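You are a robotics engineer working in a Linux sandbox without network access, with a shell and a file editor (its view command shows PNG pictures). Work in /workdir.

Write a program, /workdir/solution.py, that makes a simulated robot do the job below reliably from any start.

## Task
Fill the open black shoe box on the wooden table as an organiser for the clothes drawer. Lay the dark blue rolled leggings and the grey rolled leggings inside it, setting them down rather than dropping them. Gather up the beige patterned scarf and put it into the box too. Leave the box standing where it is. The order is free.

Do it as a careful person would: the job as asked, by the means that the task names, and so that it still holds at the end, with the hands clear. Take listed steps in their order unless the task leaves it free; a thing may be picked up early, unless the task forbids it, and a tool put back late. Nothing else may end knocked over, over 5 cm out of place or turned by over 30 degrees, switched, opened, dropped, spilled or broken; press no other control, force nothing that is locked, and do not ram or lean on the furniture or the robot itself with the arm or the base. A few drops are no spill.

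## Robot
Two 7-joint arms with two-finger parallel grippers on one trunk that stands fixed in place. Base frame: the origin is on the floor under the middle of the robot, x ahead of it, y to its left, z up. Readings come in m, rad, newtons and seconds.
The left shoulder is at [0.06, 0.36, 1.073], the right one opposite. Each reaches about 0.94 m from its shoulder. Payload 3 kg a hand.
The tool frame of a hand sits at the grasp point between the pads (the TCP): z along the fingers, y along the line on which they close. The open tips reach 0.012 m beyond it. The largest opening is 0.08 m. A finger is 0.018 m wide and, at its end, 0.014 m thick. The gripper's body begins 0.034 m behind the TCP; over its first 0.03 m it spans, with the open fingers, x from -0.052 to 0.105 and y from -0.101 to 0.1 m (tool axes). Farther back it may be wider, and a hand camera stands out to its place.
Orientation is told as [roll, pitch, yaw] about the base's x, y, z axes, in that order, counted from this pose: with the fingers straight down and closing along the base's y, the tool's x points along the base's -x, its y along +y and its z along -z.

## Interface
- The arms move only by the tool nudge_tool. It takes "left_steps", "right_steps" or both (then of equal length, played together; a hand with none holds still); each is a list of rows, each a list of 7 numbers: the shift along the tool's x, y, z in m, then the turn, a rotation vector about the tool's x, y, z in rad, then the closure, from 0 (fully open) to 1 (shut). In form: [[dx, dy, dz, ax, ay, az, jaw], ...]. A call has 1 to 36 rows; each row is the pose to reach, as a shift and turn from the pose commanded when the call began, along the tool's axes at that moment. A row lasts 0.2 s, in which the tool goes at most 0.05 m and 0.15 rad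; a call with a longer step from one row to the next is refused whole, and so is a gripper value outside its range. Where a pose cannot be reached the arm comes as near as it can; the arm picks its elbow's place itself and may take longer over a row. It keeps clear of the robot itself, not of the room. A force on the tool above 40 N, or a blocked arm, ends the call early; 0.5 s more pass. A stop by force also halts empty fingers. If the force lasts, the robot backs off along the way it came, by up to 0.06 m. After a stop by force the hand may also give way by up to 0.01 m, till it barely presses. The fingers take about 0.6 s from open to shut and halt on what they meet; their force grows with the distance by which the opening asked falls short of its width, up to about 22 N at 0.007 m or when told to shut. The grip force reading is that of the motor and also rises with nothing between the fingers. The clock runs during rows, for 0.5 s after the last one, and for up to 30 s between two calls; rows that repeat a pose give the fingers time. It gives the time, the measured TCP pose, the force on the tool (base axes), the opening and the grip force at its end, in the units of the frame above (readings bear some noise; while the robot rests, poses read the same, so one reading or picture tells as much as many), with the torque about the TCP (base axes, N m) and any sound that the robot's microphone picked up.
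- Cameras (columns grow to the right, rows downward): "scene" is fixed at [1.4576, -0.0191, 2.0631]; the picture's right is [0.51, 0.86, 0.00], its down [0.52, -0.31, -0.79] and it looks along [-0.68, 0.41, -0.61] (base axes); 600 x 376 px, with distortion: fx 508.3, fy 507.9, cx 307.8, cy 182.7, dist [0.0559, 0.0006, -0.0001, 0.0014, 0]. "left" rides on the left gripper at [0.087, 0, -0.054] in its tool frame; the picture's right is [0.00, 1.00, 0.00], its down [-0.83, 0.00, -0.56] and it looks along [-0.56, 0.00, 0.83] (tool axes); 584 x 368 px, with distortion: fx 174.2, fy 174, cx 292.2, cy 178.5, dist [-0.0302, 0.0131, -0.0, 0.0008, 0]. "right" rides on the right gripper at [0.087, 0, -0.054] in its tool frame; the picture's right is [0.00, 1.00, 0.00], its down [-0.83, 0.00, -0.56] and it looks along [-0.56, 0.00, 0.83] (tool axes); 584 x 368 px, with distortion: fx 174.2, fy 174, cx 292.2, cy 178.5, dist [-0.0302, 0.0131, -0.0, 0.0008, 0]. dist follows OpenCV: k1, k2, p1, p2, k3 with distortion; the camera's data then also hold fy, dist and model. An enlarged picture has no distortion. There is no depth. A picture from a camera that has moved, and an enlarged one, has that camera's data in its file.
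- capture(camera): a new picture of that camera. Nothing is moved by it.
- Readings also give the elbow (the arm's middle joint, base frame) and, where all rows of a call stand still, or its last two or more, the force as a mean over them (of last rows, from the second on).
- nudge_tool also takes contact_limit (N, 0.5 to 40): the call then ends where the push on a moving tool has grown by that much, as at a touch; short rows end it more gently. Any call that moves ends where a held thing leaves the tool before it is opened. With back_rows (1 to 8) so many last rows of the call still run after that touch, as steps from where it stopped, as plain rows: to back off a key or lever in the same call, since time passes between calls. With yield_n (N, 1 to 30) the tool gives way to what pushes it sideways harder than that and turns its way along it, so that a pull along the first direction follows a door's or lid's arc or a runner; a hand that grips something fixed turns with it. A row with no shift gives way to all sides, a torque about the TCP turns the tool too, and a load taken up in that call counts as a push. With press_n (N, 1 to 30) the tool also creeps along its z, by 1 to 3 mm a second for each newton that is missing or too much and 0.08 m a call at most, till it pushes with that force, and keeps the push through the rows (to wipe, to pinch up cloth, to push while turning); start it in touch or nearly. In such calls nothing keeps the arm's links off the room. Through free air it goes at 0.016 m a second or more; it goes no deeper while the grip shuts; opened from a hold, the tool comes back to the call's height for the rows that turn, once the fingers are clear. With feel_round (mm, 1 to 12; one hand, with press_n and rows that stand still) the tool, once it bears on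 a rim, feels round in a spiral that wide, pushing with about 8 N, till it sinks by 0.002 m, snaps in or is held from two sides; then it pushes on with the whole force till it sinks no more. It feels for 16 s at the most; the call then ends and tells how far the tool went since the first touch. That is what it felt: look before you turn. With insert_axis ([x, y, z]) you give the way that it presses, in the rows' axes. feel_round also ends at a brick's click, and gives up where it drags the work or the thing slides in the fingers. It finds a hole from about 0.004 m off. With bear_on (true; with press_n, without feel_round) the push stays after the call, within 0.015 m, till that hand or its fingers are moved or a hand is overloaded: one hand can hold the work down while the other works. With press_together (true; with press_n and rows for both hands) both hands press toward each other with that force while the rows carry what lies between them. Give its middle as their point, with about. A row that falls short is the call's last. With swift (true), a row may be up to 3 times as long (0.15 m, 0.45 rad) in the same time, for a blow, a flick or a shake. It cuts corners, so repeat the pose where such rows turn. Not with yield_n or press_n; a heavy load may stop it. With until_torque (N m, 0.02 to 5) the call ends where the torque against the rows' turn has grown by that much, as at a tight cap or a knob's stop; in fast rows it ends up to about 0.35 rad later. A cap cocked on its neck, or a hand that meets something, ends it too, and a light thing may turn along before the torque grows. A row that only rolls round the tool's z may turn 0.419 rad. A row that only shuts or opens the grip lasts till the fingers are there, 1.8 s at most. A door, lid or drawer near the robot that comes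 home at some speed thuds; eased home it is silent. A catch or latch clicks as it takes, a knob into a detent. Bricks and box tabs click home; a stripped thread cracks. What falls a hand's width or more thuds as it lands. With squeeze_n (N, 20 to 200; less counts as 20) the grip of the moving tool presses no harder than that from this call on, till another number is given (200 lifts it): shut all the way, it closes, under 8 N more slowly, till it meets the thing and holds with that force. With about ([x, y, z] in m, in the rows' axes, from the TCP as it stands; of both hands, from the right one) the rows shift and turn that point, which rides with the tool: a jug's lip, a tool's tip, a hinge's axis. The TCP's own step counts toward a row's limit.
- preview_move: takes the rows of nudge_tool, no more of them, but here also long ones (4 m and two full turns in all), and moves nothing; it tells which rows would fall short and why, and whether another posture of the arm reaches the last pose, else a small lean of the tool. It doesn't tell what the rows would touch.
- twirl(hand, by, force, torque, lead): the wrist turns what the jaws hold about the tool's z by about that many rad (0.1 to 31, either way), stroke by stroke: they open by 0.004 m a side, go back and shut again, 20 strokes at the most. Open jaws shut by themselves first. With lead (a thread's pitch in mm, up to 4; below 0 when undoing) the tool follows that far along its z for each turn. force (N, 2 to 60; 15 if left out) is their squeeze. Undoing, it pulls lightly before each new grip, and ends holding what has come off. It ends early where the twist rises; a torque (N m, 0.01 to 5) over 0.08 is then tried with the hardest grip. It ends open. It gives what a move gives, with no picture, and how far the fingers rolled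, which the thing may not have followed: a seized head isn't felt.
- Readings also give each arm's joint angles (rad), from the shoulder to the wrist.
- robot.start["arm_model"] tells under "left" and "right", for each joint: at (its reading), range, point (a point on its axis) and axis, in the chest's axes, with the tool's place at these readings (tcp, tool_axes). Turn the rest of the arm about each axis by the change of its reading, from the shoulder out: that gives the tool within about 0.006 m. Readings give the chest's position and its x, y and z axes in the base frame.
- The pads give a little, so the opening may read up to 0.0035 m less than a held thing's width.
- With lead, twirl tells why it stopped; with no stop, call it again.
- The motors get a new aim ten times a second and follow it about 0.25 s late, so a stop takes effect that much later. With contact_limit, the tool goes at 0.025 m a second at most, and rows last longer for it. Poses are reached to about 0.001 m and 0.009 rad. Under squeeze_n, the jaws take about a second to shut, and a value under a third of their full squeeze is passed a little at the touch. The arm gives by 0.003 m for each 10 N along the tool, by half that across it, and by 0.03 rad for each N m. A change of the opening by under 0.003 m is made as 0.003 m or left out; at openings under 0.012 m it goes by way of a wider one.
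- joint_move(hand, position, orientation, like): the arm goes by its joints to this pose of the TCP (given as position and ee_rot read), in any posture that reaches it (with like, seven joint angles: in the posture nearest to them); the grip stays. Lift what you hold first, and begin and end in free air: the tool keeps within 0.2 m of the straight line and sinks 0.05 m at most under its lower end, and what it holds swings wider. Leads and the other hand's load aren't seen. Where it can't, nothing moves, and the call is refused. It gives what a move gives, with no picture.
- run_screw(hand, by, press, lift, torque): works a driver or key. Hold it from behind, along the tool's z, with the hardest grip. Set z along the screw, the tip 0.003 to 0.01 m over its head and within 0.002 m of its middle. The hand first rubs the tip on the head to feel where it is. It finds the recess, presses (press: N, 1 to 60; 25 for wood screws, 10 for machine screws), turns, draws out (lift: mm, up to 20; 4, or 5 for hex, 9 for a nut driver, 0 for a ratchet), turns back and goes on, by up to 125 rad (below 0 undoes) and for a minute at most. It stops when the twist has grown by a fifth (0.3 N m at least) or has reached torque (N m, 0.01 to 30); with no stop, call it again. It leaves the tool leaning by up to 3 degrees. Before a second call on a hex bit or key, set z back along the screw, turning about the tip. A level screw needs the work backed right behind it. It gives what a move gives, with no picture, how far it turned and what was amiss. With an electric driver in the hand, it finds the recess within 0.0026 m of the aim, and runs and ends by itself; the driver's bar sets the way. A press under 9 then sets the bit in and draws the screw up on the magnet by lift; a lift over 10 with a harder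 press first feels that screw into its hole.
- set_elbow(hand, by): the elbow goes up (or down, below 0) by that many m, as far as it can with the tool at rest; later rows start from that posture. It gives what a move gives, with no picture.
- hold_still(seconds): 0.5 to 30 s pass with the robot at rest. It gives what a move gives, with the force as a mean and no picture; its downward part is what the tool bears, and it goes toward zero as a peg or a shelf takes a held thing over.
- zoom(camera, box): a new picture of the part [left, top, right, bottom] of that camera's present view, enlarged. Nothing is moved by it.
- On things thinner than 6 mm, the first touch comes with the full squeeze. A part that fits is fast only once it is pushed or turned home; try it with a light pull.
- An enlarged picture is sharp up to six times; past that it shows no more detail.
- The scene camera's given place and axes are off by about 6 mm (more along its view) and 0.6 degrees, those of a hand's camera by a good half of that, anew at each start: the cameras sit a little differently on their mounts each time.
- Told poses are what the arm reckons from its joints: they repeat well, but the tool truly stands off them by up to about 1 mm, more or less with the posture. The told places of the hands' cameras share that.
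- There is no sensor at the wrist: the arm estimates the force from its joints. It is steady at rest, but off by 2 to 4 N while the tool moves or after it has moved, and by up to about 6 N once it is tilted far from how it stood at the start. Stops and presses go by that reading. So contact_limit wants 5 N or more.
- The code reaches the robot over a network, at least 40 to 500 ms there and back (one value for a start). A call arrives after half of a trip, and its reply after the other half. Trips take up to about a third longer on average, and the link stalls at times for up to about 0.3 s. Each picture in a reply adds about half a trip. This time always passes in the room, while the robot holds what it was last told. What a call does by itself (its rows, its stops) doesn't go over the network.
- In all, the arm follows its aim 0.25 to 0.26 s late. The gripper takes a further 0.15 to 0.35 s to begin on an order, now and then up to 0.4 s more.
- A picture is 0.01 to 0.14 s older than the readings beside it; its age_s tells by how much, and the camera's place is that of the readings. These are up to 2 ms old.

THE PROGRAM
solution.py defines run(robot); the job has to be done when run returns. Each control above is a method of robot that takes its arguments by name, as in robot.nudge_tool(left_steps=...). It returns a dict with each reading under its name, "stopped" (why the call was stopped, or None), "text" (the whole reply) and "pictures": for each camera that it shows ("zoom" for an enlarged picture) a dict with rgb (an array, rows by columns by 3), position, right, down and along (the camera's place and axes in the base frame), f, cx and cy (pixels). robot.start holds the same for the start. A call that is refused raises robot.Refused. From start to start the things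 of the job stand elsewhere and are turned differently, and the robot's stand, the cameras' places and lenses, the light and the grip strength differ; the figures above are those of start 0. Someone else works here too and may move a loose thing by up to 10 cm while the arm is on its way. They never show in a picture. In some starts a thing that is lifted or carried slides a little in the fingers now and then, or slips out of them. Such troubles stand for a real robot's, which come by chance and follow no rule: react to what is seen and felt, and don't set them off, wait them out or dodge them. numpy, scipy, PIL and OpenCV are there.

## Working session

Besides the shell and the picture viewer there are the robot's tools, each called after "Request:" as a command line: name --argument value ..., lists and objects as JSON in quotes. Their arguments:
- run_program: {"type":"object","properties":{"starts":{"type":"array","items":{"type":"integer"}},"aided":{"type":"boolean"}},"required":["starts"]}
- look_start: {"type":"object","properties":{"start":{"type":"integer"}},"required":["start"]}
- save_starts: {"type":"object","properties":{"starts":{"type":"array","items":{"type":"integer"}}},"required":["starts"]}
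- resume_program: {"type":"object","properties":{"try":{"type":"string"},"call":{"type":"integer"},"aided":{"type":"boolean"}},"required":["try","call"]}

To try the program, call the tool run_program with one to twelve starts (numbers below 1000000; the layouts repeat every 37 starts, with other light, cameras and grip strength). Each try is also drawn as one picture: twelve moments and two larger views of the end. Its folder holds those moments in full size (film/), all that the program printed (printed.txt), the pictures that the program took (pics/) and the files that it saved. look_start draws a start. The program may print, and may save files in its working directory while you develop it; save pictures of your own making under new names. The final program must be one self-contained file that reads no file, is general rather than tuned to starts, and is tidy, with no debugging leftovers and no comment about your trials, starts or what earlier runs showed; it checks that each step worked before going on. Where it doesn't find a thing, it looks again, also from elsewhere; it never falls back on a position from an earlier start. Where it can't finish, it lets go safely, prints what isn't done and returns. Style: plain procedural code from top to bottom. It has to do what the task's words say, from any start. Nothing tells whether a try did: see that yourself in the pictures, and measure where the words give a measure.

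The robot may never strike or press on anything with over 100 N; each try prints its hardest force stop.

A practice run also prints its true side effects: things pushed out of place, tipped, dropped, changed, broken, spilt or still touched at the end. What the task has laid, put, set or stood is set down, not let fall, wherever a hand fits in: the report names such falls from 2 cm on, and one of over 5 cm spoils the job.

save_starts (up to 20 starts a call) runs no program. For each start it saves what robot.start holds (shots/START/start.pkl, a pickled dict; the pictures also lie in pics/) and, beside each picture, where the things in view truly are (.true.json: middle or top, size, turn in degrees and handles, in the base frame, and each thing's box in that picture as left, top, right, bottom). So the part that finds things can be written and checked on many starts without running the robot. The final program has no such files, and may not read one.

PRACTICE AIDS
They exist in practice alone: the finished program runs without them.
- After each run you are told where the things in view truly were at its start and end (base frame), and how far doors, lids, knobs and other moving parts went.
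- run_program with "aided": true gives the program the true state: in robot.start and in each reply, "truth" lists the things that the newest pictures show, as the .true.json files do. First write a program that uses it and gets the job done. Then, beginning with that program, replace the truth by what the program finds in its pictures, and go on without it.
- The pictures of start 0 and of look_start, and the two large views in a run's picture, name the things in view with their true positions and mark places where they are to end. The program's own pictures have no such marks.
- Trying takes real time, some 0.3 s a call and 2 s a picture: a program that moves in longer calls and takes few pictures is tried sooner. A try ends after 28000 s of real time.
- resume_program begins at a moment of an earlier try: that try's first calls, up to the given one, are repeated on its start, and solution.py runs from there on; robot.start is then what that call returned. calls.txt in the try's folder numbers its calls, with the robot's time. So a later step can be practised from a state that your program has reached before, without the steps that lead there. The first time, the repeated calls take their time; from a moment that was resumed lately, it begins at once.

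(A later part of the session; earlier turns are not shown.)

```bash
cd /workdir; cat src/a_head.py src/b_geom.py src/c_pics.py
```

```text
"""Put two rolled leggings and a scarf into an open shoe box, with the left arm."""
import itertools

import cv2
import numpy as np
from scipy.ndimage import gaussian_filter1d, maximum_filter
from scipy.optimize import least_squares
from scipy.spatial.transform import Rotation

# The things, in metres. Sizes are half sizes; a place is [x, y, yaw].
TABLE = 0.800
BOX = np.array([0.1555, 0.0955])
WALL = 0.002
BOX_FLOOR = TABLE + 0.004
RIM = TABLE + 0.116
CLOTH_STEP = 0.003
ROLLS = {"grey": np.array([0.088, 0.0295, 0.020]), "blue": np.array([0.072, 0.0285, 0.0195])}

# Colours as [brightness, warmth, greenness] in log units, relative to the table's wood.
COLOUR = {"wood": ([-0.2, 0.08, 0.0], [1.4, 0.24, 0.07]),
          "blue": ([-1.6, -1.15, -0.24], [1.3, 0.4, 0.12]),
          "grey": ([-0.65, -0.59, -0.07], [1.0, 0.19, 0.08]),
          "scarf": ([0.3, -0.36, -0.075], [1.25, 0.18, 0.055])}
BOX_SHADE = np.float32([-0.5, 0.08, 0.0])

# The left arm. The hand's attitude is a yaw and a pitch that lifts its camera side.
SHOULDER = np.array([0.06, 0.36, 1.073])
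FINGERS_DOWN = np.diag([-1.0, 1.0, -1.0])
CAMERA = np.array([0.087, 0.0, -0.054])
PITCH = np.radians(20)
WRIST_MIDDLE = np.radians(-45)
OPENING = 0.08
GRIP_HEIGHT = TABLE + 0.018
HOVER = RIM + 0.05
SLOT = 0.042
CARRY_PACE = 0.03
SCARF_CARRY = 1.17
TOUCH, PRESS = 7, 14
UP = np.array([0.0, 0.0, 1.0])

# Grips that leave a roll's near end in the camera's view: (pitch in degrees, shift from the roll's middle).
GRIPS = {"grey": [(20, 0.0), (15, 0.0), (10, 0.0), (3, 0.0)],
         "blue": [(20, 0.0), (20, -0.015), (20, 0.015), (10, 0.007), (3, 0.007)]}


# ---------------------------------------------------------------- geometry

def turn(yaw, pitch=0.0):
    return Rotation.from_euler("ZY", [yaw, pitch]).as_matrix()


def tool_axes(yaw, pitch):
    return turn(yaw, pitch) @ FINGERS_DOWN


def wrap(angle, period=2 * np.pi):
    return (angle + period / 2) % period - period / 2


def heading(yaw):
    return np.array([np.cos(yaw), np.sin(yaw)])


def bearing(point):
    return np.arctan2(point[1] - SHOULDER[1], point[0] - SHOULDER[0])


def at_height(xy, z):
    xy = np.asarray(xy, float)[..., :2]
    return np.concatenate([xy, np.full(xy.shape[:-1] + (1,), z)], -1)


def from_place(place, local):
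    return place[:2] + np.asarray(local)[..., :2] @ turn(place[2])[:2, :2].T


def to_place(place, points):
    return (np.asarray(points)[..., :2] - place[:2]) @ turn(place[2])[:2, :2]


def corners(place, half):
    return from_place(place, np.array([[1, 1], [-1, 1], [-1, -1], [1, -1]]) * half[:2])


def outside(place, half, points):
    """Distance of points from a rectangle, seen from above; negative inside it."""
    gap = np.abs(to_place(place, points)) - half[:2]
    return np.linalg.norm(np.maximum(gap, 0), axis=-1) + np.minimum(gap.max(-1), 0)


def slab(near, far, count):
    """Points through a block whose faces across z are given as (x0, x1, y0, y1, z)."""
    layers = []
    for x0, x1, y0, y1, z in np.linspace(near, far, count[2]):
        layers += itertools.product(np.linspace(x0, x1, count[0]), np.linspace(y0, y1, count[1]), [z])
    return np.array(layers)


def finger_points(width):
    """The two fingers in the tool frame, at this opening."""
    y = width / 2
    finger = np.vstack([slab((-0.009, 0.009, y, y + 0.014, 0.012), (-0.01, 0.01, y, y + 0.015, -0.006), (3, 2, 3)),
                        slab((-0.01, 0.01, y + 0.006, y + 0.022, -0.016),
                             (-0.011, 0.011, y + 0.006, y + 0.027, -0.034), (3, 3, 3))])
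    return finger, finger * [1, -1, 1]


def roll_surface(half):
    """Points on a flattened roll with rounded ends that lies along x."""
    angle = np.linspace(0, 2 * np.pi, 40, endpoint=False)
    ring = np.stack([np.cos(angle), np.sin(angle)], 1)
    ring = np.sign(ring) * np.abs(ring) ** 0.85
    return np.vstack([np.insert(ring * (half[1:] - thinner), 0, end * (half[0] - shorter), axis=1)
                      for end in (-1, 1) for shorter, thinner in ((0.0, 0.007), (0.003, 0.003), (0.010, 0.001))])


def hand_points(width):
    """The gripper with its camera and wrist, in the tool frame."""
    return np.vstack([*finger_points(width),
                      slab((-0.019, 0.019, -0.101, 0.101, -0.034), (-0.03, 0.032, -0.101, 0.101, -0.105), (3, 23, 6)),
                      slab((0.085, 0.098, -0.014, 0.014, -0.051), (0.07, 0.111, -0.014, 0.014, -0.07), (2, 3, 3)),
                      slab((0.07, 0.111, -0.014, 0.014, -0.07), (0.03, 0.088, -0.014, 0.014, -0.092), (3, 3, 3)),
                      slab((-0.052, -0.03, -0.014, 0.014, -0.046), (-0.052, -0.03, -0.014, 0.014, -0.083), (2, 3, 4)),
                      slab((-0.044, 0.044, -0.03, 0.03, -0.11), (-0.044, 0.044, -0.03, 0.03, -0.16), (2, 5, 5)),
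                      slab((-0.025, 0.025, -0.088, 0.044, -0.11), (-0.025, 0.025, -0.088, 0.044, -0.16), (3, 9, 3))])


def clearance(points, sideways, top):
    """The least distance of points from an upright obstacle, given how far each is beside it."""
    above = points[:, 2] - top
    return np.where((sideways > 0) & (above > 0), np.hypot(sideways, above), np.maximum(sideways, above)).min()


def room_to_box(box, points, within):
    beside = -outside(box, BOX - 2 * WALL, points) if within else outside(box, BOX, points)
    return clearance(points, beside, RIM)


def room_to_rolls(rolls, points):
    """rolls maps names to places. Their shoulders are round, so a slightly smaller block stands for each."""
    return min([clearance(points, outside(place, ROLLS[name] - 0.004, points), TABLE + 0.036)
                for name, place in rolls.items()], default=1.0)


def stretch(position, yaw, pitch):
    """The distance that upper arm and forearm have to span for this pose."""
    fingers = tool_axes(yaw, pitch)[:, 2]
    wrist = position - 0.207 * fingers - SHOULDER
    along = wrist @ fingers
    return np.hypot(along, np.linalg.norm(wrist - along * fingers) - 0.088)


def within_reach(position, yaw, pitch, span=0.685):
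    """The position, drawn towards the shoulder as far as the arm needs to reach it with ease."""
    while stretch(position, yaw, pitch) > span + 0.0005:
        position = position - (stretch(position, yaw, pitch) - span) * at_height(heading(bearing(position)), 0)
    return position


def wrist_yaw(yaw, position):
    """The same yaw, counted so that it lies nearest to the middle of the last joint's range."""
    middle = bearing(position) + WRIST_MIDDLE
    return middle + wrap(yaw - middle)


def strain(position, yaw, pitch):
    """0 for a comfortable pose, 1 at the limit of the arm's reach or of its last joint."""
    span = stretch(position, yaw, pitch)
    twist = abs(wrap(yaw - bearing(position) - WRIST_MIDDLE) - 0.9 * pitch * np.sin(yaw - bearing(position)))
    return max(0, (span - 0.62) / 0.085, (0.3 - span) / 0.08, (twist - 1.9) / 0.85)


# ---------------------------------------------------------------- pictures

def prepare(raw, mount=np.zeros(6)):
    """A picture with its colour features and its camera's pose."""
    pic = {"raw": raw}
    aim(pic, mount)
    red, green, blue = np.moveaxis(np.log(cv2.GaussianBlur(raw["rgb"].astype(np.float32), (0, 0), 0.7) + 4), 2, 0)
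    colour = np.dstack([(red + green + blue) / 3, red - blue, green - (red + blue) / 2])
    wood = colour[(colour[..., 0] > 3.2) & (np.abs(colour[..., 1] - 0.6) < 0.27) & (colour[..., 2] > 0.01)]
    pic["colour"] = colour - (np.median(wood, axis=0) if len(wood) > 2000 else np.float32([4.3, 0.55, 0.06]))
    pic["open"] = np.ones(red.shape, np.float32)
    return pic


def hide(pic, points, border):
    """Mark the part of a picture that a convex thing in front of the camera covers."""
    outline = cv2.convexHull(np.clip(project(pic, points), -9999, 9999).astype(np.int32))
    cv2.fillConvexPoly(pic["open"], outline, 0)
    cv2.polylines(pic["open"], [outline], True, 0, int(pic["raw"]["f"] * border))


def hide_hand(pic, position, axes, width):
    body = slab((-0.05, 0.02, -0.1, 0.1, -0.034), (-0.05, 0.026, -0.1, 0.1, -0.07), (2, 9, 2))
    for part in (*finger_points(width), body):
        hide(pic, position + part @ axes.T, 0.1)


def aim(pic, mount):
    """Set the camera's pose, corrected by how it really sits on its mount (shift, turn)."""
    raw = pic["raw"]
    axes = np.stack([raw["right"], raw["down"], raw["along"]], 1)
    pic["position"] = raw["position"] + axes @ mount[:3]
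    pic["axes"] = axes @ Rotation.from_rotvec(mount[3:]).as_matrix()


def project(pic, points):
    raw = pic["raw"]
    local = (points - pic["position"]) @ pic["axes"]
    x, y = np.moveaxis(local[..., :2] / np.maximum(local[..., 2:], 0.005), -1, 0)
    k1, k2, p1, p2, k3 = raw.get("dist", np.zeros(5))
    r = np.minimum(x * x + y * y, 5.0)
    gain = 1 + r * (k1 + r * (k2 + r * k3))
    return np.stack([raw["cx"] + raw["f"] * (x * gain + 2 * p1 * x * y + p2 * (r + 2 * x * x)),
                     raw["cy"] + raw.get("fy", raw["f"]) * (y * gain + 2 * p2 * x * y + p1 * (r + 2 * y * y))], -1)


def read(image, pixels):
    """Values of an image at a two-dimensional array of pixel places; 0 beyond its border."""
    return cv2.remap(image, np.clip(pixels, -9, 9999).astype(np.float32), None, cv2.INTER_LINEAR)


def plan_view(pic, centre, radius, step, z, yaw=0.0):
    """The level plane at height z as seen from above: its points, their colours, and which are in view."""
    ticks = np.arange(-round(radius / step), round(radius / step) + 1) * step
    points = from_place(np.array([centre[0], centre[1], yaw]), np.dstack(np.meshgrid(ticks, ticks)))
    pixels = project(pic, at_height(points, z))
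    return points, read(pic["colour"], pixels), read(pic["open"], pixels) > 0.99


def likeness(colour, name):
    """How much colours look like the named thing, from 0 to 1."""
    middle, spread = np.float32(COLOUR[name])
    return 1 / (1 + (((colour - middle) / spread) ** 2).sum(-1) ** 3)


def mean_over(image, size):
    return cv2.blur(image.astype(np.float32), tuple(int(s) // 2 * 2 + 1 for s in size), borderType=cv2.BORDER_CONSTANT)


def best_places(maps, count):
    """The best separate peaks of (score, points, yaw) maps, as (score, place)."""
    peaks = []
    for score, points, yaw in maps:
        where = np.argwhere((score == maximum_filter(score, 9)) & (score > 0.5 * score.max()) & (score > 0))
        peaks += [(float(score[r, c]), np.append(points[r, c], yaw)) for r, c in where]
    kept = []
    for score, place in sorted(peaks, key=lambda peak: -peak[0]):
        if all(np.linalg.norm(place[:2] - other[:2]) > 0.04 or abs(wrap(place[2] - other[2], np.pi)) > 0.5
               for _, other in kept):
            kept.append((score, place))
        if len(kept) == count:
            break
    return kept


def profiles(pic, image, pixels, normals, reach):
    """The image along each normal, to reach pixels either way and five more; NaN where that is out of view."""
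    steps = np.arange(-int(reach) - 5, int(reach) + 5.1, 0.5)
    line = pixels[:, None] + steps[:, None] * normals[:, None]
    across = normals[:, None, ::-1] * [1, -1]
    profile = np.mean([read(image, line + side * across) for side in range(-6, 7, 2)], axis=0)
    profile[read(pic["open"], line[:, 6:-6]).min(1) < 0.99] = np.nan
    return gaussian_filter1d(profile, 1.0, axis=1, mode="nearest")


def strongest(strength, pixels, normals):
    """The pixel at which each profile's strength peaks, near ones preferred, and that strength."""
    steps = (np.arange(strength.shape[1]) - strength.shape[1] // 2) / 2
    best = np.nan_to_num(strength * (1 - 0.3 * (steps / steps[-1]) ** 2)).argmax(1)
    return pixels + steps[best, None] * normals, strength[np.arange(len(best)), best]


def robust_fit(misses, start, expected, slack):
    """The values that make misses(values) small, strays aside, and lie within about slack of the expected ones."""
    def costs(values, power):
        miss = misses(values)
        return np.concatenate([miss / (1 + (miss / 0.7) ** 2) ** power, (values - expected) / slack])

    for power in (0.25, 0.4):
        start = least_squares(costs, start, x_scale=slack, args=(power,), ftol=1e-4).x
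    return start
```

```bash
cd /workdir; cat src/g_move.py
```

```text
# ---------------------------------------------------------------- moving and looking

def note(job, reply):
    """Take over the left hand's readings."""
    job["position"] = np.array(reply["left_position"])
    job["axes"] = Rotation.from_euler("xyz", reply["left_ee_rot"]).as_matrix() @ FINGERS_DOWN
    job["pitch"] = reply["left_ee_rot"][1]
    job["yaw"] += wrap(reply["left_ee_rot"][2] - job["yaw"])
    job["width"] = reply["left_gripper_width"]


def route(start, goal, pace):
    """Poses along the straight way, drawn in where that is out of reach, and the number of rows up to each."""
    span = max(0.69, *(stretch(pose[:3], *pose[3:]) for pose in (start, goal)))
    poses = np.array([[*within_reach(pose[:3], *pose[3:], span), *pose[3:]] for pose in np.linspace(start, goal, 50)])
    steps = np.diff(poses, axis=0, prepend=poses[:1])
    lengths = np.maximum(np.linalg.norm(steps[:, :3], axis=1), np.linalg.norm(steps[:, 3:], axis=1) / 3)
    return poses, np.cumsum(lengths / pace + 1e-9)


def move(job, position, yaw=None, pitch=None, pace=0.045, **options):
    """Go to a pose, easing in and out, at most pace metres a row. Tells whether the hand got there."""
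    goal = np.array([*position, job["yaw"] if yaw is None else yaw, job["pitch"] if pitch is None else pitch])
    while True:
        start = np.array([*job["position"], job["yaw"], job["pitch"]])
        way, rows_to = route(start, goal, pace)
        legs = int(max(rows_to[-1] / 32, abs(goal[3] - start[3]) / 2.7)) + 1
        count = int(rows_to[-1] / legs) + 3
        speeds = np.minimum(np.minimum(np.arange(count, 0, -1), np.arange(1, count + 1)), 3)
        marks = np.cumsum(speeds) / speeds.sum() * rows_to[-1] / legs
        poses = np.stack([np.interp(marks, rows_to, column) for column in way.T], 1)
        rows = [[*((pose[:3] - start[:3]) @ job["axes"]),
                 *Rotation.from_matrix(job["axes"].T @ tool_axes(*pose[3:])).as_rotvec(), job["jaw"]] for pose in poses]
        reply = job["robot"].nudge_tool(left_steps=np.array(rows).tolist(), **options)
        job["yaw"] = poses[-1, 3]
        note(job, reply)
        arrived = np.linalg.norm(job["position"] - poses[-1, :3]) < 0.01 and abs(job["yaw"] - poses[-1, 3]) < 0.06
        if reply["stopped"] or not arrived or legs == 1:
            return arrived and not reply["stopped"]


def rise(job, height, pace=0.045):
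    return job["position"][2] >= height or move(job, at_height(job["position"], height), pace=pace)


def ease_down(job, position, yaw, pitch, force=TOUCH):
    """Go down to a pose, slowly over the last part, and stop at a touch."""
    if job["position"][2] < position[2] + 0.03 or move(job, position + 0.018 * UP, yaw, pitch, contact_limit=force):
        move(job, position, yaw, pitch, pace=0.002, contact_limit=force)


def set_opening(job, width):
    job["jaw"] = 1 - width / OPENING
    note(job, job["robot"].nudge_tool(left_steps=[[0.0] * 6 + [job["jaw"]]] * 2))


def own_picture(job, raw):
    pic = prepare(raw, job["mount"])
    hide_hand(pic, job["position"], job["axes"], job["width"])
    return pic


def look(job):
    return own_picture(job, job["robot"].capture(camera="left")["pictures"]["left"])


def look_from(job, spot, height, yaw):
    """Bring the camera as nearly over a spot as the arm can, and take a picture."""
    yaw = wrist_yaw(yaw, spot)
    rise(job, HOVER - 0.02)
    position = at_height(spot, height) - tool_axes(yaw, PITCH) @ CAMERA
    position[:2] += max(0, 0.3 - np.linalg.norm(position[:2] - SHOULDER[:2])) * heading(bearing(spot))
    move(job, within_reach(position, yaw, PITCH), yaw, PITCH)
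    return look(job)


def easy_turn(spot):
    """The hand's yaw, counted from a spot's bearing, with which the camera gets right over that spot."""
    return 0.0 if np.linalg.norm(spot[:2] - SHOULDER[:2]) < 0.56 else -np.pi


def enlarge(job, wide, points):
    """An enlarged picture of the part of a wide one that holds these points."""
    size = np.array(wide["raw"]["rgb"].shape[1::-1])
    pixels = project(wide, points)
    low = np.clip(pixels.min(0), 0, size - 40)
    high = np.clip(pixels.max(0), low + 40, size)
    return own_picture(job, job["robot"].zoom(camera="left", box=[*low.tolist(), *high.tolist()])["pictures"]["zoom"])


def without(pic, points):
    """A copy of a picture in which the thing with these points is masked."""
    pic = dict(pic, open=pic["open"].copy())
    hide(pic, points, 0.05)
    return pic


def without_load(job, pic):
    return pic if job["held"] is None else without(pic, job["position"] + held_surface(job) @ job["axes"].T)


# ---------------------------------------------------------------- keeping track of the things

def lookouts():
    """Spots spread over the arm's reach on its own side."""
    return [SHOULDER[:2] + 0.55 * heading(angle) for angle in np.radians([85, 55, 25])]


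def measure_box(job, wide, spot):
    """Find the box near a spot and measure it in an enlarged picture. Gives that picture, or None."""
    wide = without_load(job, wide)
    if job["box"] is not None:
        close = without_load(job, enlarge(job, wide, at_height(corners(job["box"], BOX + 0.04), RIM)))
        place, agreement = fit_box(close, job["box"])
        if agreement > 0.8:
            job["box"] = place
            return close
    for _, rough in box_candidates(wide, spot, 0.35, np.radians(np.arange(0, 180, 3)), 0.004):
        close = without_load(job, enlarge(job, wide, at_height(corners(rough, BOX + 0.04), RIM)))
        for _, fine in box_candidates(close, rough, 0.05, rough[2] + np.radians(np.arange(-8, 9)), 0.0015)[:1]:
            place, agreement = fit_box(close, fine)
            if agreement > 0.72:
                job["box"] = place
                return close
    return None


def box_hint(job):
    """Where the fixed camera shows something like the box."""
    scene = prepare(job["robot"].capture(camera="scene")["pictures"]["scene"])
    found = box_candidates(scene, lookouts()[1], 0.45, np.radians(np.arange(0, 180, 3)), 0.004)
    return found[0][1] if found else lookouts()[1]


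def survey(job, height=1.33, turned=0.0):
    """Look down on the box and measure it. Gives the wide and the enlarged picture."""
    spots = [job["box"] if job["box"] is not None else box_hint(job)] + lookouts()
    for _ in range(6):
        spot = spots.pop(0)
        wide = look_from(job, spot, height, bearing(spot) + easy_turn(spot) + turned * (1 if easy_turn(spot) else -1))
        close = measure_box(job, wide, spot)
        if close is None:
            spots.append(spot)
        elif np.linalg.norm(job["box"][:2] - spot[:2]) > 0.1:
            spots.insert(0, job["box"])
        else:
            return wide, close
    raise LookupError("the box cannot be found")


def calibrate(job):
    """Learn how the hand camera sits on its mount, from three views of the box."""
    for _ in range(3):
        pics, places = [], []
        for height, turned in ((1.28, np.pi), (1.18, np.pi / 2), (1.33, 0.0)):
            pics.append(survey(job, height, turned)[1])
            places.append(job["box"])
        mount, place, miss = fit_mount(pics, places)
        if miss < 1.2 and np.abs(mount[:3]).max() < 0.015 and np.abs(mount[3:]).max() < 0.025:
            job["mount"], job["box"] = mount, place
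            return


def box_stands(job, pic):
    """Whether as much of the rim as this picture shows is still where it was."""
    edges = rim_edges(pic, job["box"], 0.008)
    return edges["visible"] < 20 or (np.abs(rim_misses(pic, job["box"], edges)) < 7).sum() > 0.5 * edges["visible"]


def measure_roll(job, pic, name, rough):
    """The place of a roll that lies near a rough one, or None."""
    inside = in_box(job["box"], rough)
    if not inside:
        pic = without(pic, at_height(corners(job["box"], BOX), RIM))
    start = np.array([*rough[:2], (BOX_FLOOR if inside else TABLE) + ROLLS[name][2], rough[2], 0.0])
    slack = np.array([0.03, 0.03, 0.001, 0.3, 0.01])
    pose, agreement, _ = fit_roll(pic, name, roll_surface(ROLLS[name]), start, slack)
    return pose[[0, 1, 3]] if agreement > 0.65 else None


def roll_stays(job, pic, name):
    """Whether the roll still fills the place where it was measured, as far as this picture shows it."""
    place = job["rolls"][name]
    points, colour, seen = plan_view(pic, place, 0.09, 0.004, TABLE + 0.035, place[2])
    seen &= outside(place, ROLLS[name] - 0.008, points) < 0
    return (colour[seen, 1] < -0.3).sum() >= 0.88 * seen.sum()


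def sight_roll(job, wide, name):
    """The place of a roll in the box or anywhere on the table in this view, or None."""
    found = (roll_candidates(wide, name, job["box"], 0.16, job["box"], True)[:1]
             + roll_candidates(wide, name, wide["position"], 0.75, job["box"], False))
    for score, rough in sorted(found, key=lambda each: -each[0]):
        if within_hull(job["table"], rough, -0.06) and np.linalg.norm(rough[:2] - SHOULDER[:2]) < 0.95:
            close = enlarge(job, wide, at_height(corners(rough, ROLLS[name] + 0.045), GRIP_HEIGHT))
            place = measure_roll(job, close, name, rough)
            if place is not None or (score > 0.55 and in_box(job["box"], rough)):
                return rough if place is None else place
    return None


def learn_table(job, wide):
    known = [part for part in (job["table"], table_outline(wide), corners(job["box"], BOX / 2)) if part is not None]
    job["table"] = cv2.convexHull(np.float32(np.vstack(known)))[:, 0]


def take_stock(job):
    """Look where the box and the rolls are now, from elsewhere too if a roll does not show."""
    wide, _ = survey(job)
    before, job["rolls"] = job["rolls"], {}
    spots = lookouts()
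    while True:
        learn_table(job, wide)
        for name in ROLLS:
            place = job["rolls"][name] if name in job["rolls"] else sight_roll(job, wide, name)
            if place is not None:
                job["rolls"][name] = place
            elif name in before:
                spots.insert(0, before.pop(name))
        if len(job["rolls"]) == len(ROLLS) or not spots:
            return
        spot = spots.pop(0)
        wide = look_from(job, spot, 1.25, bearing(spot) - np.pi / 2)


def held_pose(job):
    """The held roll's pose in the base frame."""
    return np.concatenate([job["position"] + job["axes"] @ job["held"][:3], job["held"][3:] + [job["yaw"], job["pitch"]]])


def held_surface(job):
    """The held roll's surface in the tool frame."""
    return (roll_points(roll_surface(ROLLS[job["load"]]), held_pose(job)) - job["position"]) @ job["axes"]


def measure_held(job, pic):
    """Update how the roll sits in the fingers, where it may have slid or swung. Tells whether it was seen."""
    length, _, height = ROLLS[job["load"]]
    squeezed = roll_surface(np.array([length, job["width"] / 2 + 0.0012, height]))
    expected, fits = held_pose(job), []
    for swung, slid in itertools.product((0, 0.3, -0.3), (0, 0.02, -0.02, 0.04)):
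        start = expected + [*(turn(*expected[3:])[:, 0] * slid), 0, swung]
        pose, outline, end = fit_roll(pic, job["load"], squeezed, start, np.array([0.01, 0.01, 0.01, 0.02, 0.2]))
        fits.append((outline + end / 2 if outline > 0.6 and end > 0.4 else 0, pose))
        if fits[-1][0] > 1.3:
            break
    score, pose = max(fits, key=lambda fit: fit[0])
    if score:
        job["held"] = np.concatenate([(pose[:3] - job["position"]) @ job["axes"],
                                      pose[3:] - [job["yaw"], job["pitch"]]])
    return score > 0
```

```bash
cd /workdir; cat src/h_rolls.py src/i_scarf.py
```

```text
# ---------------------------------------------------------------- the rolls

def other_rolls(job, name):
    return {other: place for other, place in job["rolls"].items() if other != name}


def grip_on(job, name):
    return plan_grip(name, job["rolls"][name], job["box"], other_rolls(job, name), job["tried"][name][1:])


def approach_roll(job, name):
    """Hover over a roll till a new picture confirms its place and the box's. Tells whether one did."""
    for _ in range(4):
        place, grip = job["rolls"][name], grip_on(job, name)
        if grip is None:
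            yaw = min(place[2], place[2] + np.pi, key=lambda each: strain(at_height(place, 1.0), each, PITCH))
            pic = look_from(job, place, 1.08, yaw)
        elif rise(job, HOVER - 0.02) and move(job, at_height(grip[1], HOVER), *grip[2:]):
            pic = look(job)
        else:
            return False
        roughs = roll_candidates(pic, name, place, 0.16, job["box"], in_box(job["box"], place))[:1] + [(0, place)]
        found = [each for each in (measure_roll(job, pic, name, rough) for _, rough in roughs) if each is not None]
        if not found or not box_stands(job, pic):
            return False
        job["rolls"][name] = found[0]
        if np.linalg.norm(found[0][:2] - place[:2]) < 0.012 and abs(wrap(found[0][2] - place[2], np.pi)) < 0.15:
            return True
    return False


def line_up(job, position, yaw, pitch):
    """Bring the empty hand over a pose and down to just above the rim's height. Tells whether it got there."""
    return all(move(job, at_height(position, height), yaw, pitch) for height in (HOVER, RIM + 0.02))


def drag_roll(job, name):
    """Draw a roll away from the box with the fingertips, so that the hand fits round it."""
    plan = plan_drag(name, job["rolls"][name], job["box"], other_rolls(job, name), job["table"])
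    if plan is None:
        return False
    position, yaw, pitch, width, travel = plan
    way = at_height(-heading(yaw), 0)
    set_opening(job, width)
    if line_up(job, position, yaw, pitch):
        move(job, position, yaw, pitch, contact_limit=TOUCH)
    if job["position"][2] < TABLE + 0.056:
        move(job, job["position"] + travel * way, yaw, pitch, contact_limit=15)
        move(job, job["position"] - 0.006 * way + 0.01 * UP, yaw, pitch)
        job["rolls"][name] = job["rolls"][name] + (travel - 0.008) * way
    rise(job, HOVER)
    set_opening(job, OPENING)
    return True


def holds_roll(job):
    return job["held"] is not None and job["width"] > 0.012


def let_go(job, width=OPENING):
    """Open the fingers and draw them straight up; the next move opens them fully."""
    job["held"] = job["load"] = None
    if job["width"] < width - 0.003:
        set_opening(job, width)
    rise(job, HOVER)
    job["jaw"] = 0.0


def pick_roll(job, name):
    """Take a roll from where it lies. Tells whether it is in the hand, lifted above the rim.

    Close up, a background of the roll's own colour can defeat the camera; so a third try goes by touch there."""
    for _ in range(4):
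        if not approach_roll(job, name):
            return False
        place, grip = job["rolls"][name], grip_on(job, name)
        if grip is not None or in_box(job["box"], place) or not drag_roll(job, name):
            break
    if grip is None:
        return False
    _, position, yaw, pitch = grip
    by_touch = len(job["tried"][name]) >= 2
    if (line_up(job, position, yaw, pitch) and move(job, position + 0.052 * UP, yaw, pitch, contact_limit=TOUCH)
            and (by_touch or roll_stays(job, look(job), name))):
        move(job, position, yaw, pitch, contact_limit=TOUCH)
    if job["position"][2] < position[2] + 0.008:
        set_opening(job, 0.0)
        job["load"], job["origin"] = name, (position, yaw, pitch)
        job["held"] = np.array([*((at_height(place, position[2]) - position) @ job["axes"]), 0.0, -pitch])
        if holds_roll(job) and (measure_held(job, look(job)) or by_touch) and plan_place(job) is not None:
            rise(job, HOVER, CARRY_PACE)
            if holds_roll(job):
                return True
    let_go(job)
    return False


def plan_place(job):
    inside = {name: place for name, place in other_rolls(job, job["load"]).items() if in_box(job["box"], place)}
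    return plan_set_down(job["load"], held_surface(job), job["box"], inside, job["position"], job["yaw"])


def held_points(job):
    return job["position"] + held_surface(job) @ job["axes"].T


def clear_of_rim(job):
    """The height of the hand at which both it and the held roll pass over the rim."""
    return max(RIM + 0.04, RIM + 0.022 + job["position"][2] - held_points(job)[:, 2].min())


def put_back(job):
    """Set what the hand holds down where it was taken."""
    position, yaw, pitch = job["origin"]
    rise(job, RIM + 0.1 if job["held"] is not None else SCARF_CARRY, CARRY_PACE)
    move(job, at_height(position, job["position"][2]), yaw, pitch, CARRY_PACE)
    for force in (TOUCH, PRESS):
        if job["position"][2] > position[2] + 0.01:
            ease_down(job, position, yaw, pitch, force)
    let_go(job)


def check_over_box(job):
    """Measure the held roll and the rim below it, from higher up if need be. Tells whether both were seen."""
    before = job["box"]
    for attempt in range(3):
        if attempt:
            rise(job, job["position"][2] + 0.08, CARRY_PACE)
        pic = look(job)
        if not (holds_roll(job) and measure_held(job, pic)):
            continue
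        place, agreement = fit_box(without_load(job, pic), before)
        if agreement > 0.7:
            job["box"] = place
        elif not attempt or measure_box(job, pic, before) is None:
            continue
        job["box"][2] = before[2] + wrap(job["box"][2] - before[2], np.pi)
        for name, roll in other_rolls(job, job["load"]).items():
            if in_box(before, roll):
                job["rolls"][name] = np.append(from_place(job["box"], to_place(before, roll)),
                                               roll[2] + job["box"][2] - before[2])
        return True
    return False


def roll_rests(job):
    """Whether the held roll touches the box's floor or the other roll."""
    points = held_points(job)
    middle = points.mean(0)
    body = np.vstack([points, (points + middle) / 2, middle - 0.02 * UP])
    return points[:, 2].min() < BOX_FLOOR + 0.012 or room_to_rolls(other_rolls(job, job["load"]), body) < 0.01


def lower_roll(job, position, yaw, pitch):
    """Lower the held roll till it touches; if it came down on one end, press on till it lies level."""
    for force in (TOUCH, PRESS):
        ease_down(job, position - 0.005 * UP, yaw, pitch, force)
        if not holds_roll(job):
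            return False
        measure_held(job, look(job))
        if not roll_rests(job):
            return False
        if abs(held_pose(job)[4]) < 0.12:
            break
    return True


def set_down_roll(job):
    """Carry the held roll over the box and lower it till it rests there. Tells whether it was laid down."""
    checked = False
    for _ in range(8):
        plan = plan_place(job) if holds_roll(job) else None
        if plan is None:
            break
        position, yaw, pitch = plan
        checked &= np.linalg.norm(position[:2] - job["position"][:2]) < 0.015 and abs(yaw - job["yaw"]) < 0.1
        height = clear_of_rim(job) + 0.09 * abs(pitch - job["pitch"])
        rise(job, height - 0.006, CARRY_PACE)
        if not move(job, at_height(position, height), yaw, pitch, CARRY_PACE):
            checked = False
        elif not checked:
            checked = check_over_box(job)
            if not checked:
                break
        elif lower_roll(job, position, yaw, pitch):
            job["rolls"][job["load"]] = held_pose(job)[[0, 1, 3]]
            let_go(job, OPENING - 0.012)
            return True
        else:
            checked = False
    if holds_roll(job):
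        put_back(job)
    else:
        let_go(job)
    return False


def lay_rolls(job):
    """Lay both rolls into the box, one that can be gripped at once first; one that fell in is laid anew."""
    laid, tried = set(), job["tried"]
    while True:
        take_stock(job)
        inside = {name for name, place in job["rolls"].items() if in_box(job["box"], place)}
        job["done"] = inside & laid
        grips = {name: grip_on(job, name) for name in job["rolls"] if name not in job["done"] and len(tried[name]) < 6}
        to_do = [name for name, grip in grips.items() if grip is not None or name not in inside]
        if not to_do:
            return
        name = min(to_do, key=lambda each: (len(tried[each]) // 2, each not in inside, grips[each] is None))
        laid.discard(name)
        if pick_roll(job, name) and set_down_roll(job):
            laid.add(name)
        tried[name].append(np.nan if grips[name] is None else grips[name][2])


# ---------------------------------------------------------------- the scarf

def sight_scarf(job, pic):
    """Points of the scarf that this picture shows, in the box and on the table, and the yaw of its main fold."""
    on_table, fold = scarf_on_table(pic, job["box"], job["table"])
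    return np.vstack([on_table, scarf_in_box(pic, job["box"])]), fold


def pick_scarf(job, cloth, fold):
    """Pinch the scarf near its middle and lift it. Tells whether it hangs from the hand."""
    for _ in range(4):
        plan = plan_pinch(cloth, fold, job["box"], job["yaw"])
        if plan is None:
            return False
        rise(job, HOVER - 0.02)
        move(job, within_reach(at_height(plan[0], 1.05), plan[1], PITCH), plan[1], PITCH)
        pic, before = look(job), cloth.mean(0)
        cloth, fold_now = sight_scarf(job, pic)
        if not len(cloth) or not box_stands(job, pic):
            return False
        if np.linalg.norm(cloth.mean(0) - before) < 0.025:
            break
        fold = fold_now
    job["origin"] = plan_pinch(cloth, fold, job["box"], job["yaw"])
    if job["origin"] is None:
        return False
    if line_up(job, *job["origin"]):
        ease_down(job, *job["origin"])
    if job["position"][2] < job["origin"][0][2] + 0.03:
        set_opening(job, 0.0)
        job["load"] = "scarf"
        if holds_scarf(job):
            move(job, within_reach(at_height(job["position"], SCARF_CARRY), job["yaw"], job["pitch"]), pace=CARRY_PACE)
            if holds_scarf(job):
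                return True
    let_go(job)
    return False


def holds_scarf(job):
    return 0.001 < job["width"] < 0.035


def put_in_scarf(job):
    """Lower the hanging scarf into the box, its wide side along the box, and let go of it low down."""
    box = job["box"]
    above = at_height(box, SCARF_CARRY)
    yaw = min((wrist_yaw(box[2] + flip, box) for flip in (0, np.pi)),
              key=lambda each: strain(above, each, 0) + 0.05 * abs(each - job["yaw"]))
    for position, options in ((within_reach(above, yaw, 0.0), {"pace": CARRY_PACE}),
                              (at_height(box, HOVER), {"pace": 0.02}),
                              (at_height(box, RIM - 0.028), {"contact_limit": TOUCH})):
        for _ in range(2):
            if not holds_scarf(job) or move(job, position, yaw, 0.0, **options) or "contact_limit" in options:
                break
    let_go(job)


def stow_scarf(job):
    """Gather the scarf into the box, till a picture from above shows it there with nothing over the rim."""
    for tries_left in range(6, -1, -1):
        wide, close = survey(job)
        if len(scarf_in_box(close, job["box"])) > 0.01 / CLOTH_STEP ** 2 and not scarf_over_rim(close, job["box"]):
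            job["done"].add("scarf")
            return
        cloth, fold = sight_scarf(job, wide)
        for spot in lookouts()[::-1]:
            if len(cloth) < 0.008 / CLOTH_STEP ** 2:
                wide = look_from(job, spot, 1.25, bearing(spot) - np.pi / 2)
                learn_table(job, wide)
                cloth, fold = sight_scarf(job, wide)
        if tries_left and len(cloth) and pick_scarf(job, cloth, fold):
            put_in_scarf(job)


# ---------------------------------------------------------------- the job

def run(robot):
    job = {"robot": robot, "jaw": 0.0, "mount": np.zeros(6), "box": None, "table": None,
           "rolls": {}, "load": None, "held": None, "done": set(), "tried": {name: [] for name in ROLLS},
           "yaw": wrist_yaw(robot.start["left_ee_rot"][2], robot.start["left_position"])}
    note(job, robot.start)
    for step in (calibrate, lay_rolls, stow_scarf):
        try:
            step(job)
        except (LookupError, robot.Refused) as trouble:
            print("Stopped:", trouble)
            if job["load"] is not None:
                put_back(job)
            rise(job, HOVER)
    for key, thing in (("blue", "dark blue leggings"), ("grey", "grey leggings"), ("scarf", "scarf")):
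        if key not in job["done"]:
            print(f"Not done: the {thing} could not be laid into the box.")
```

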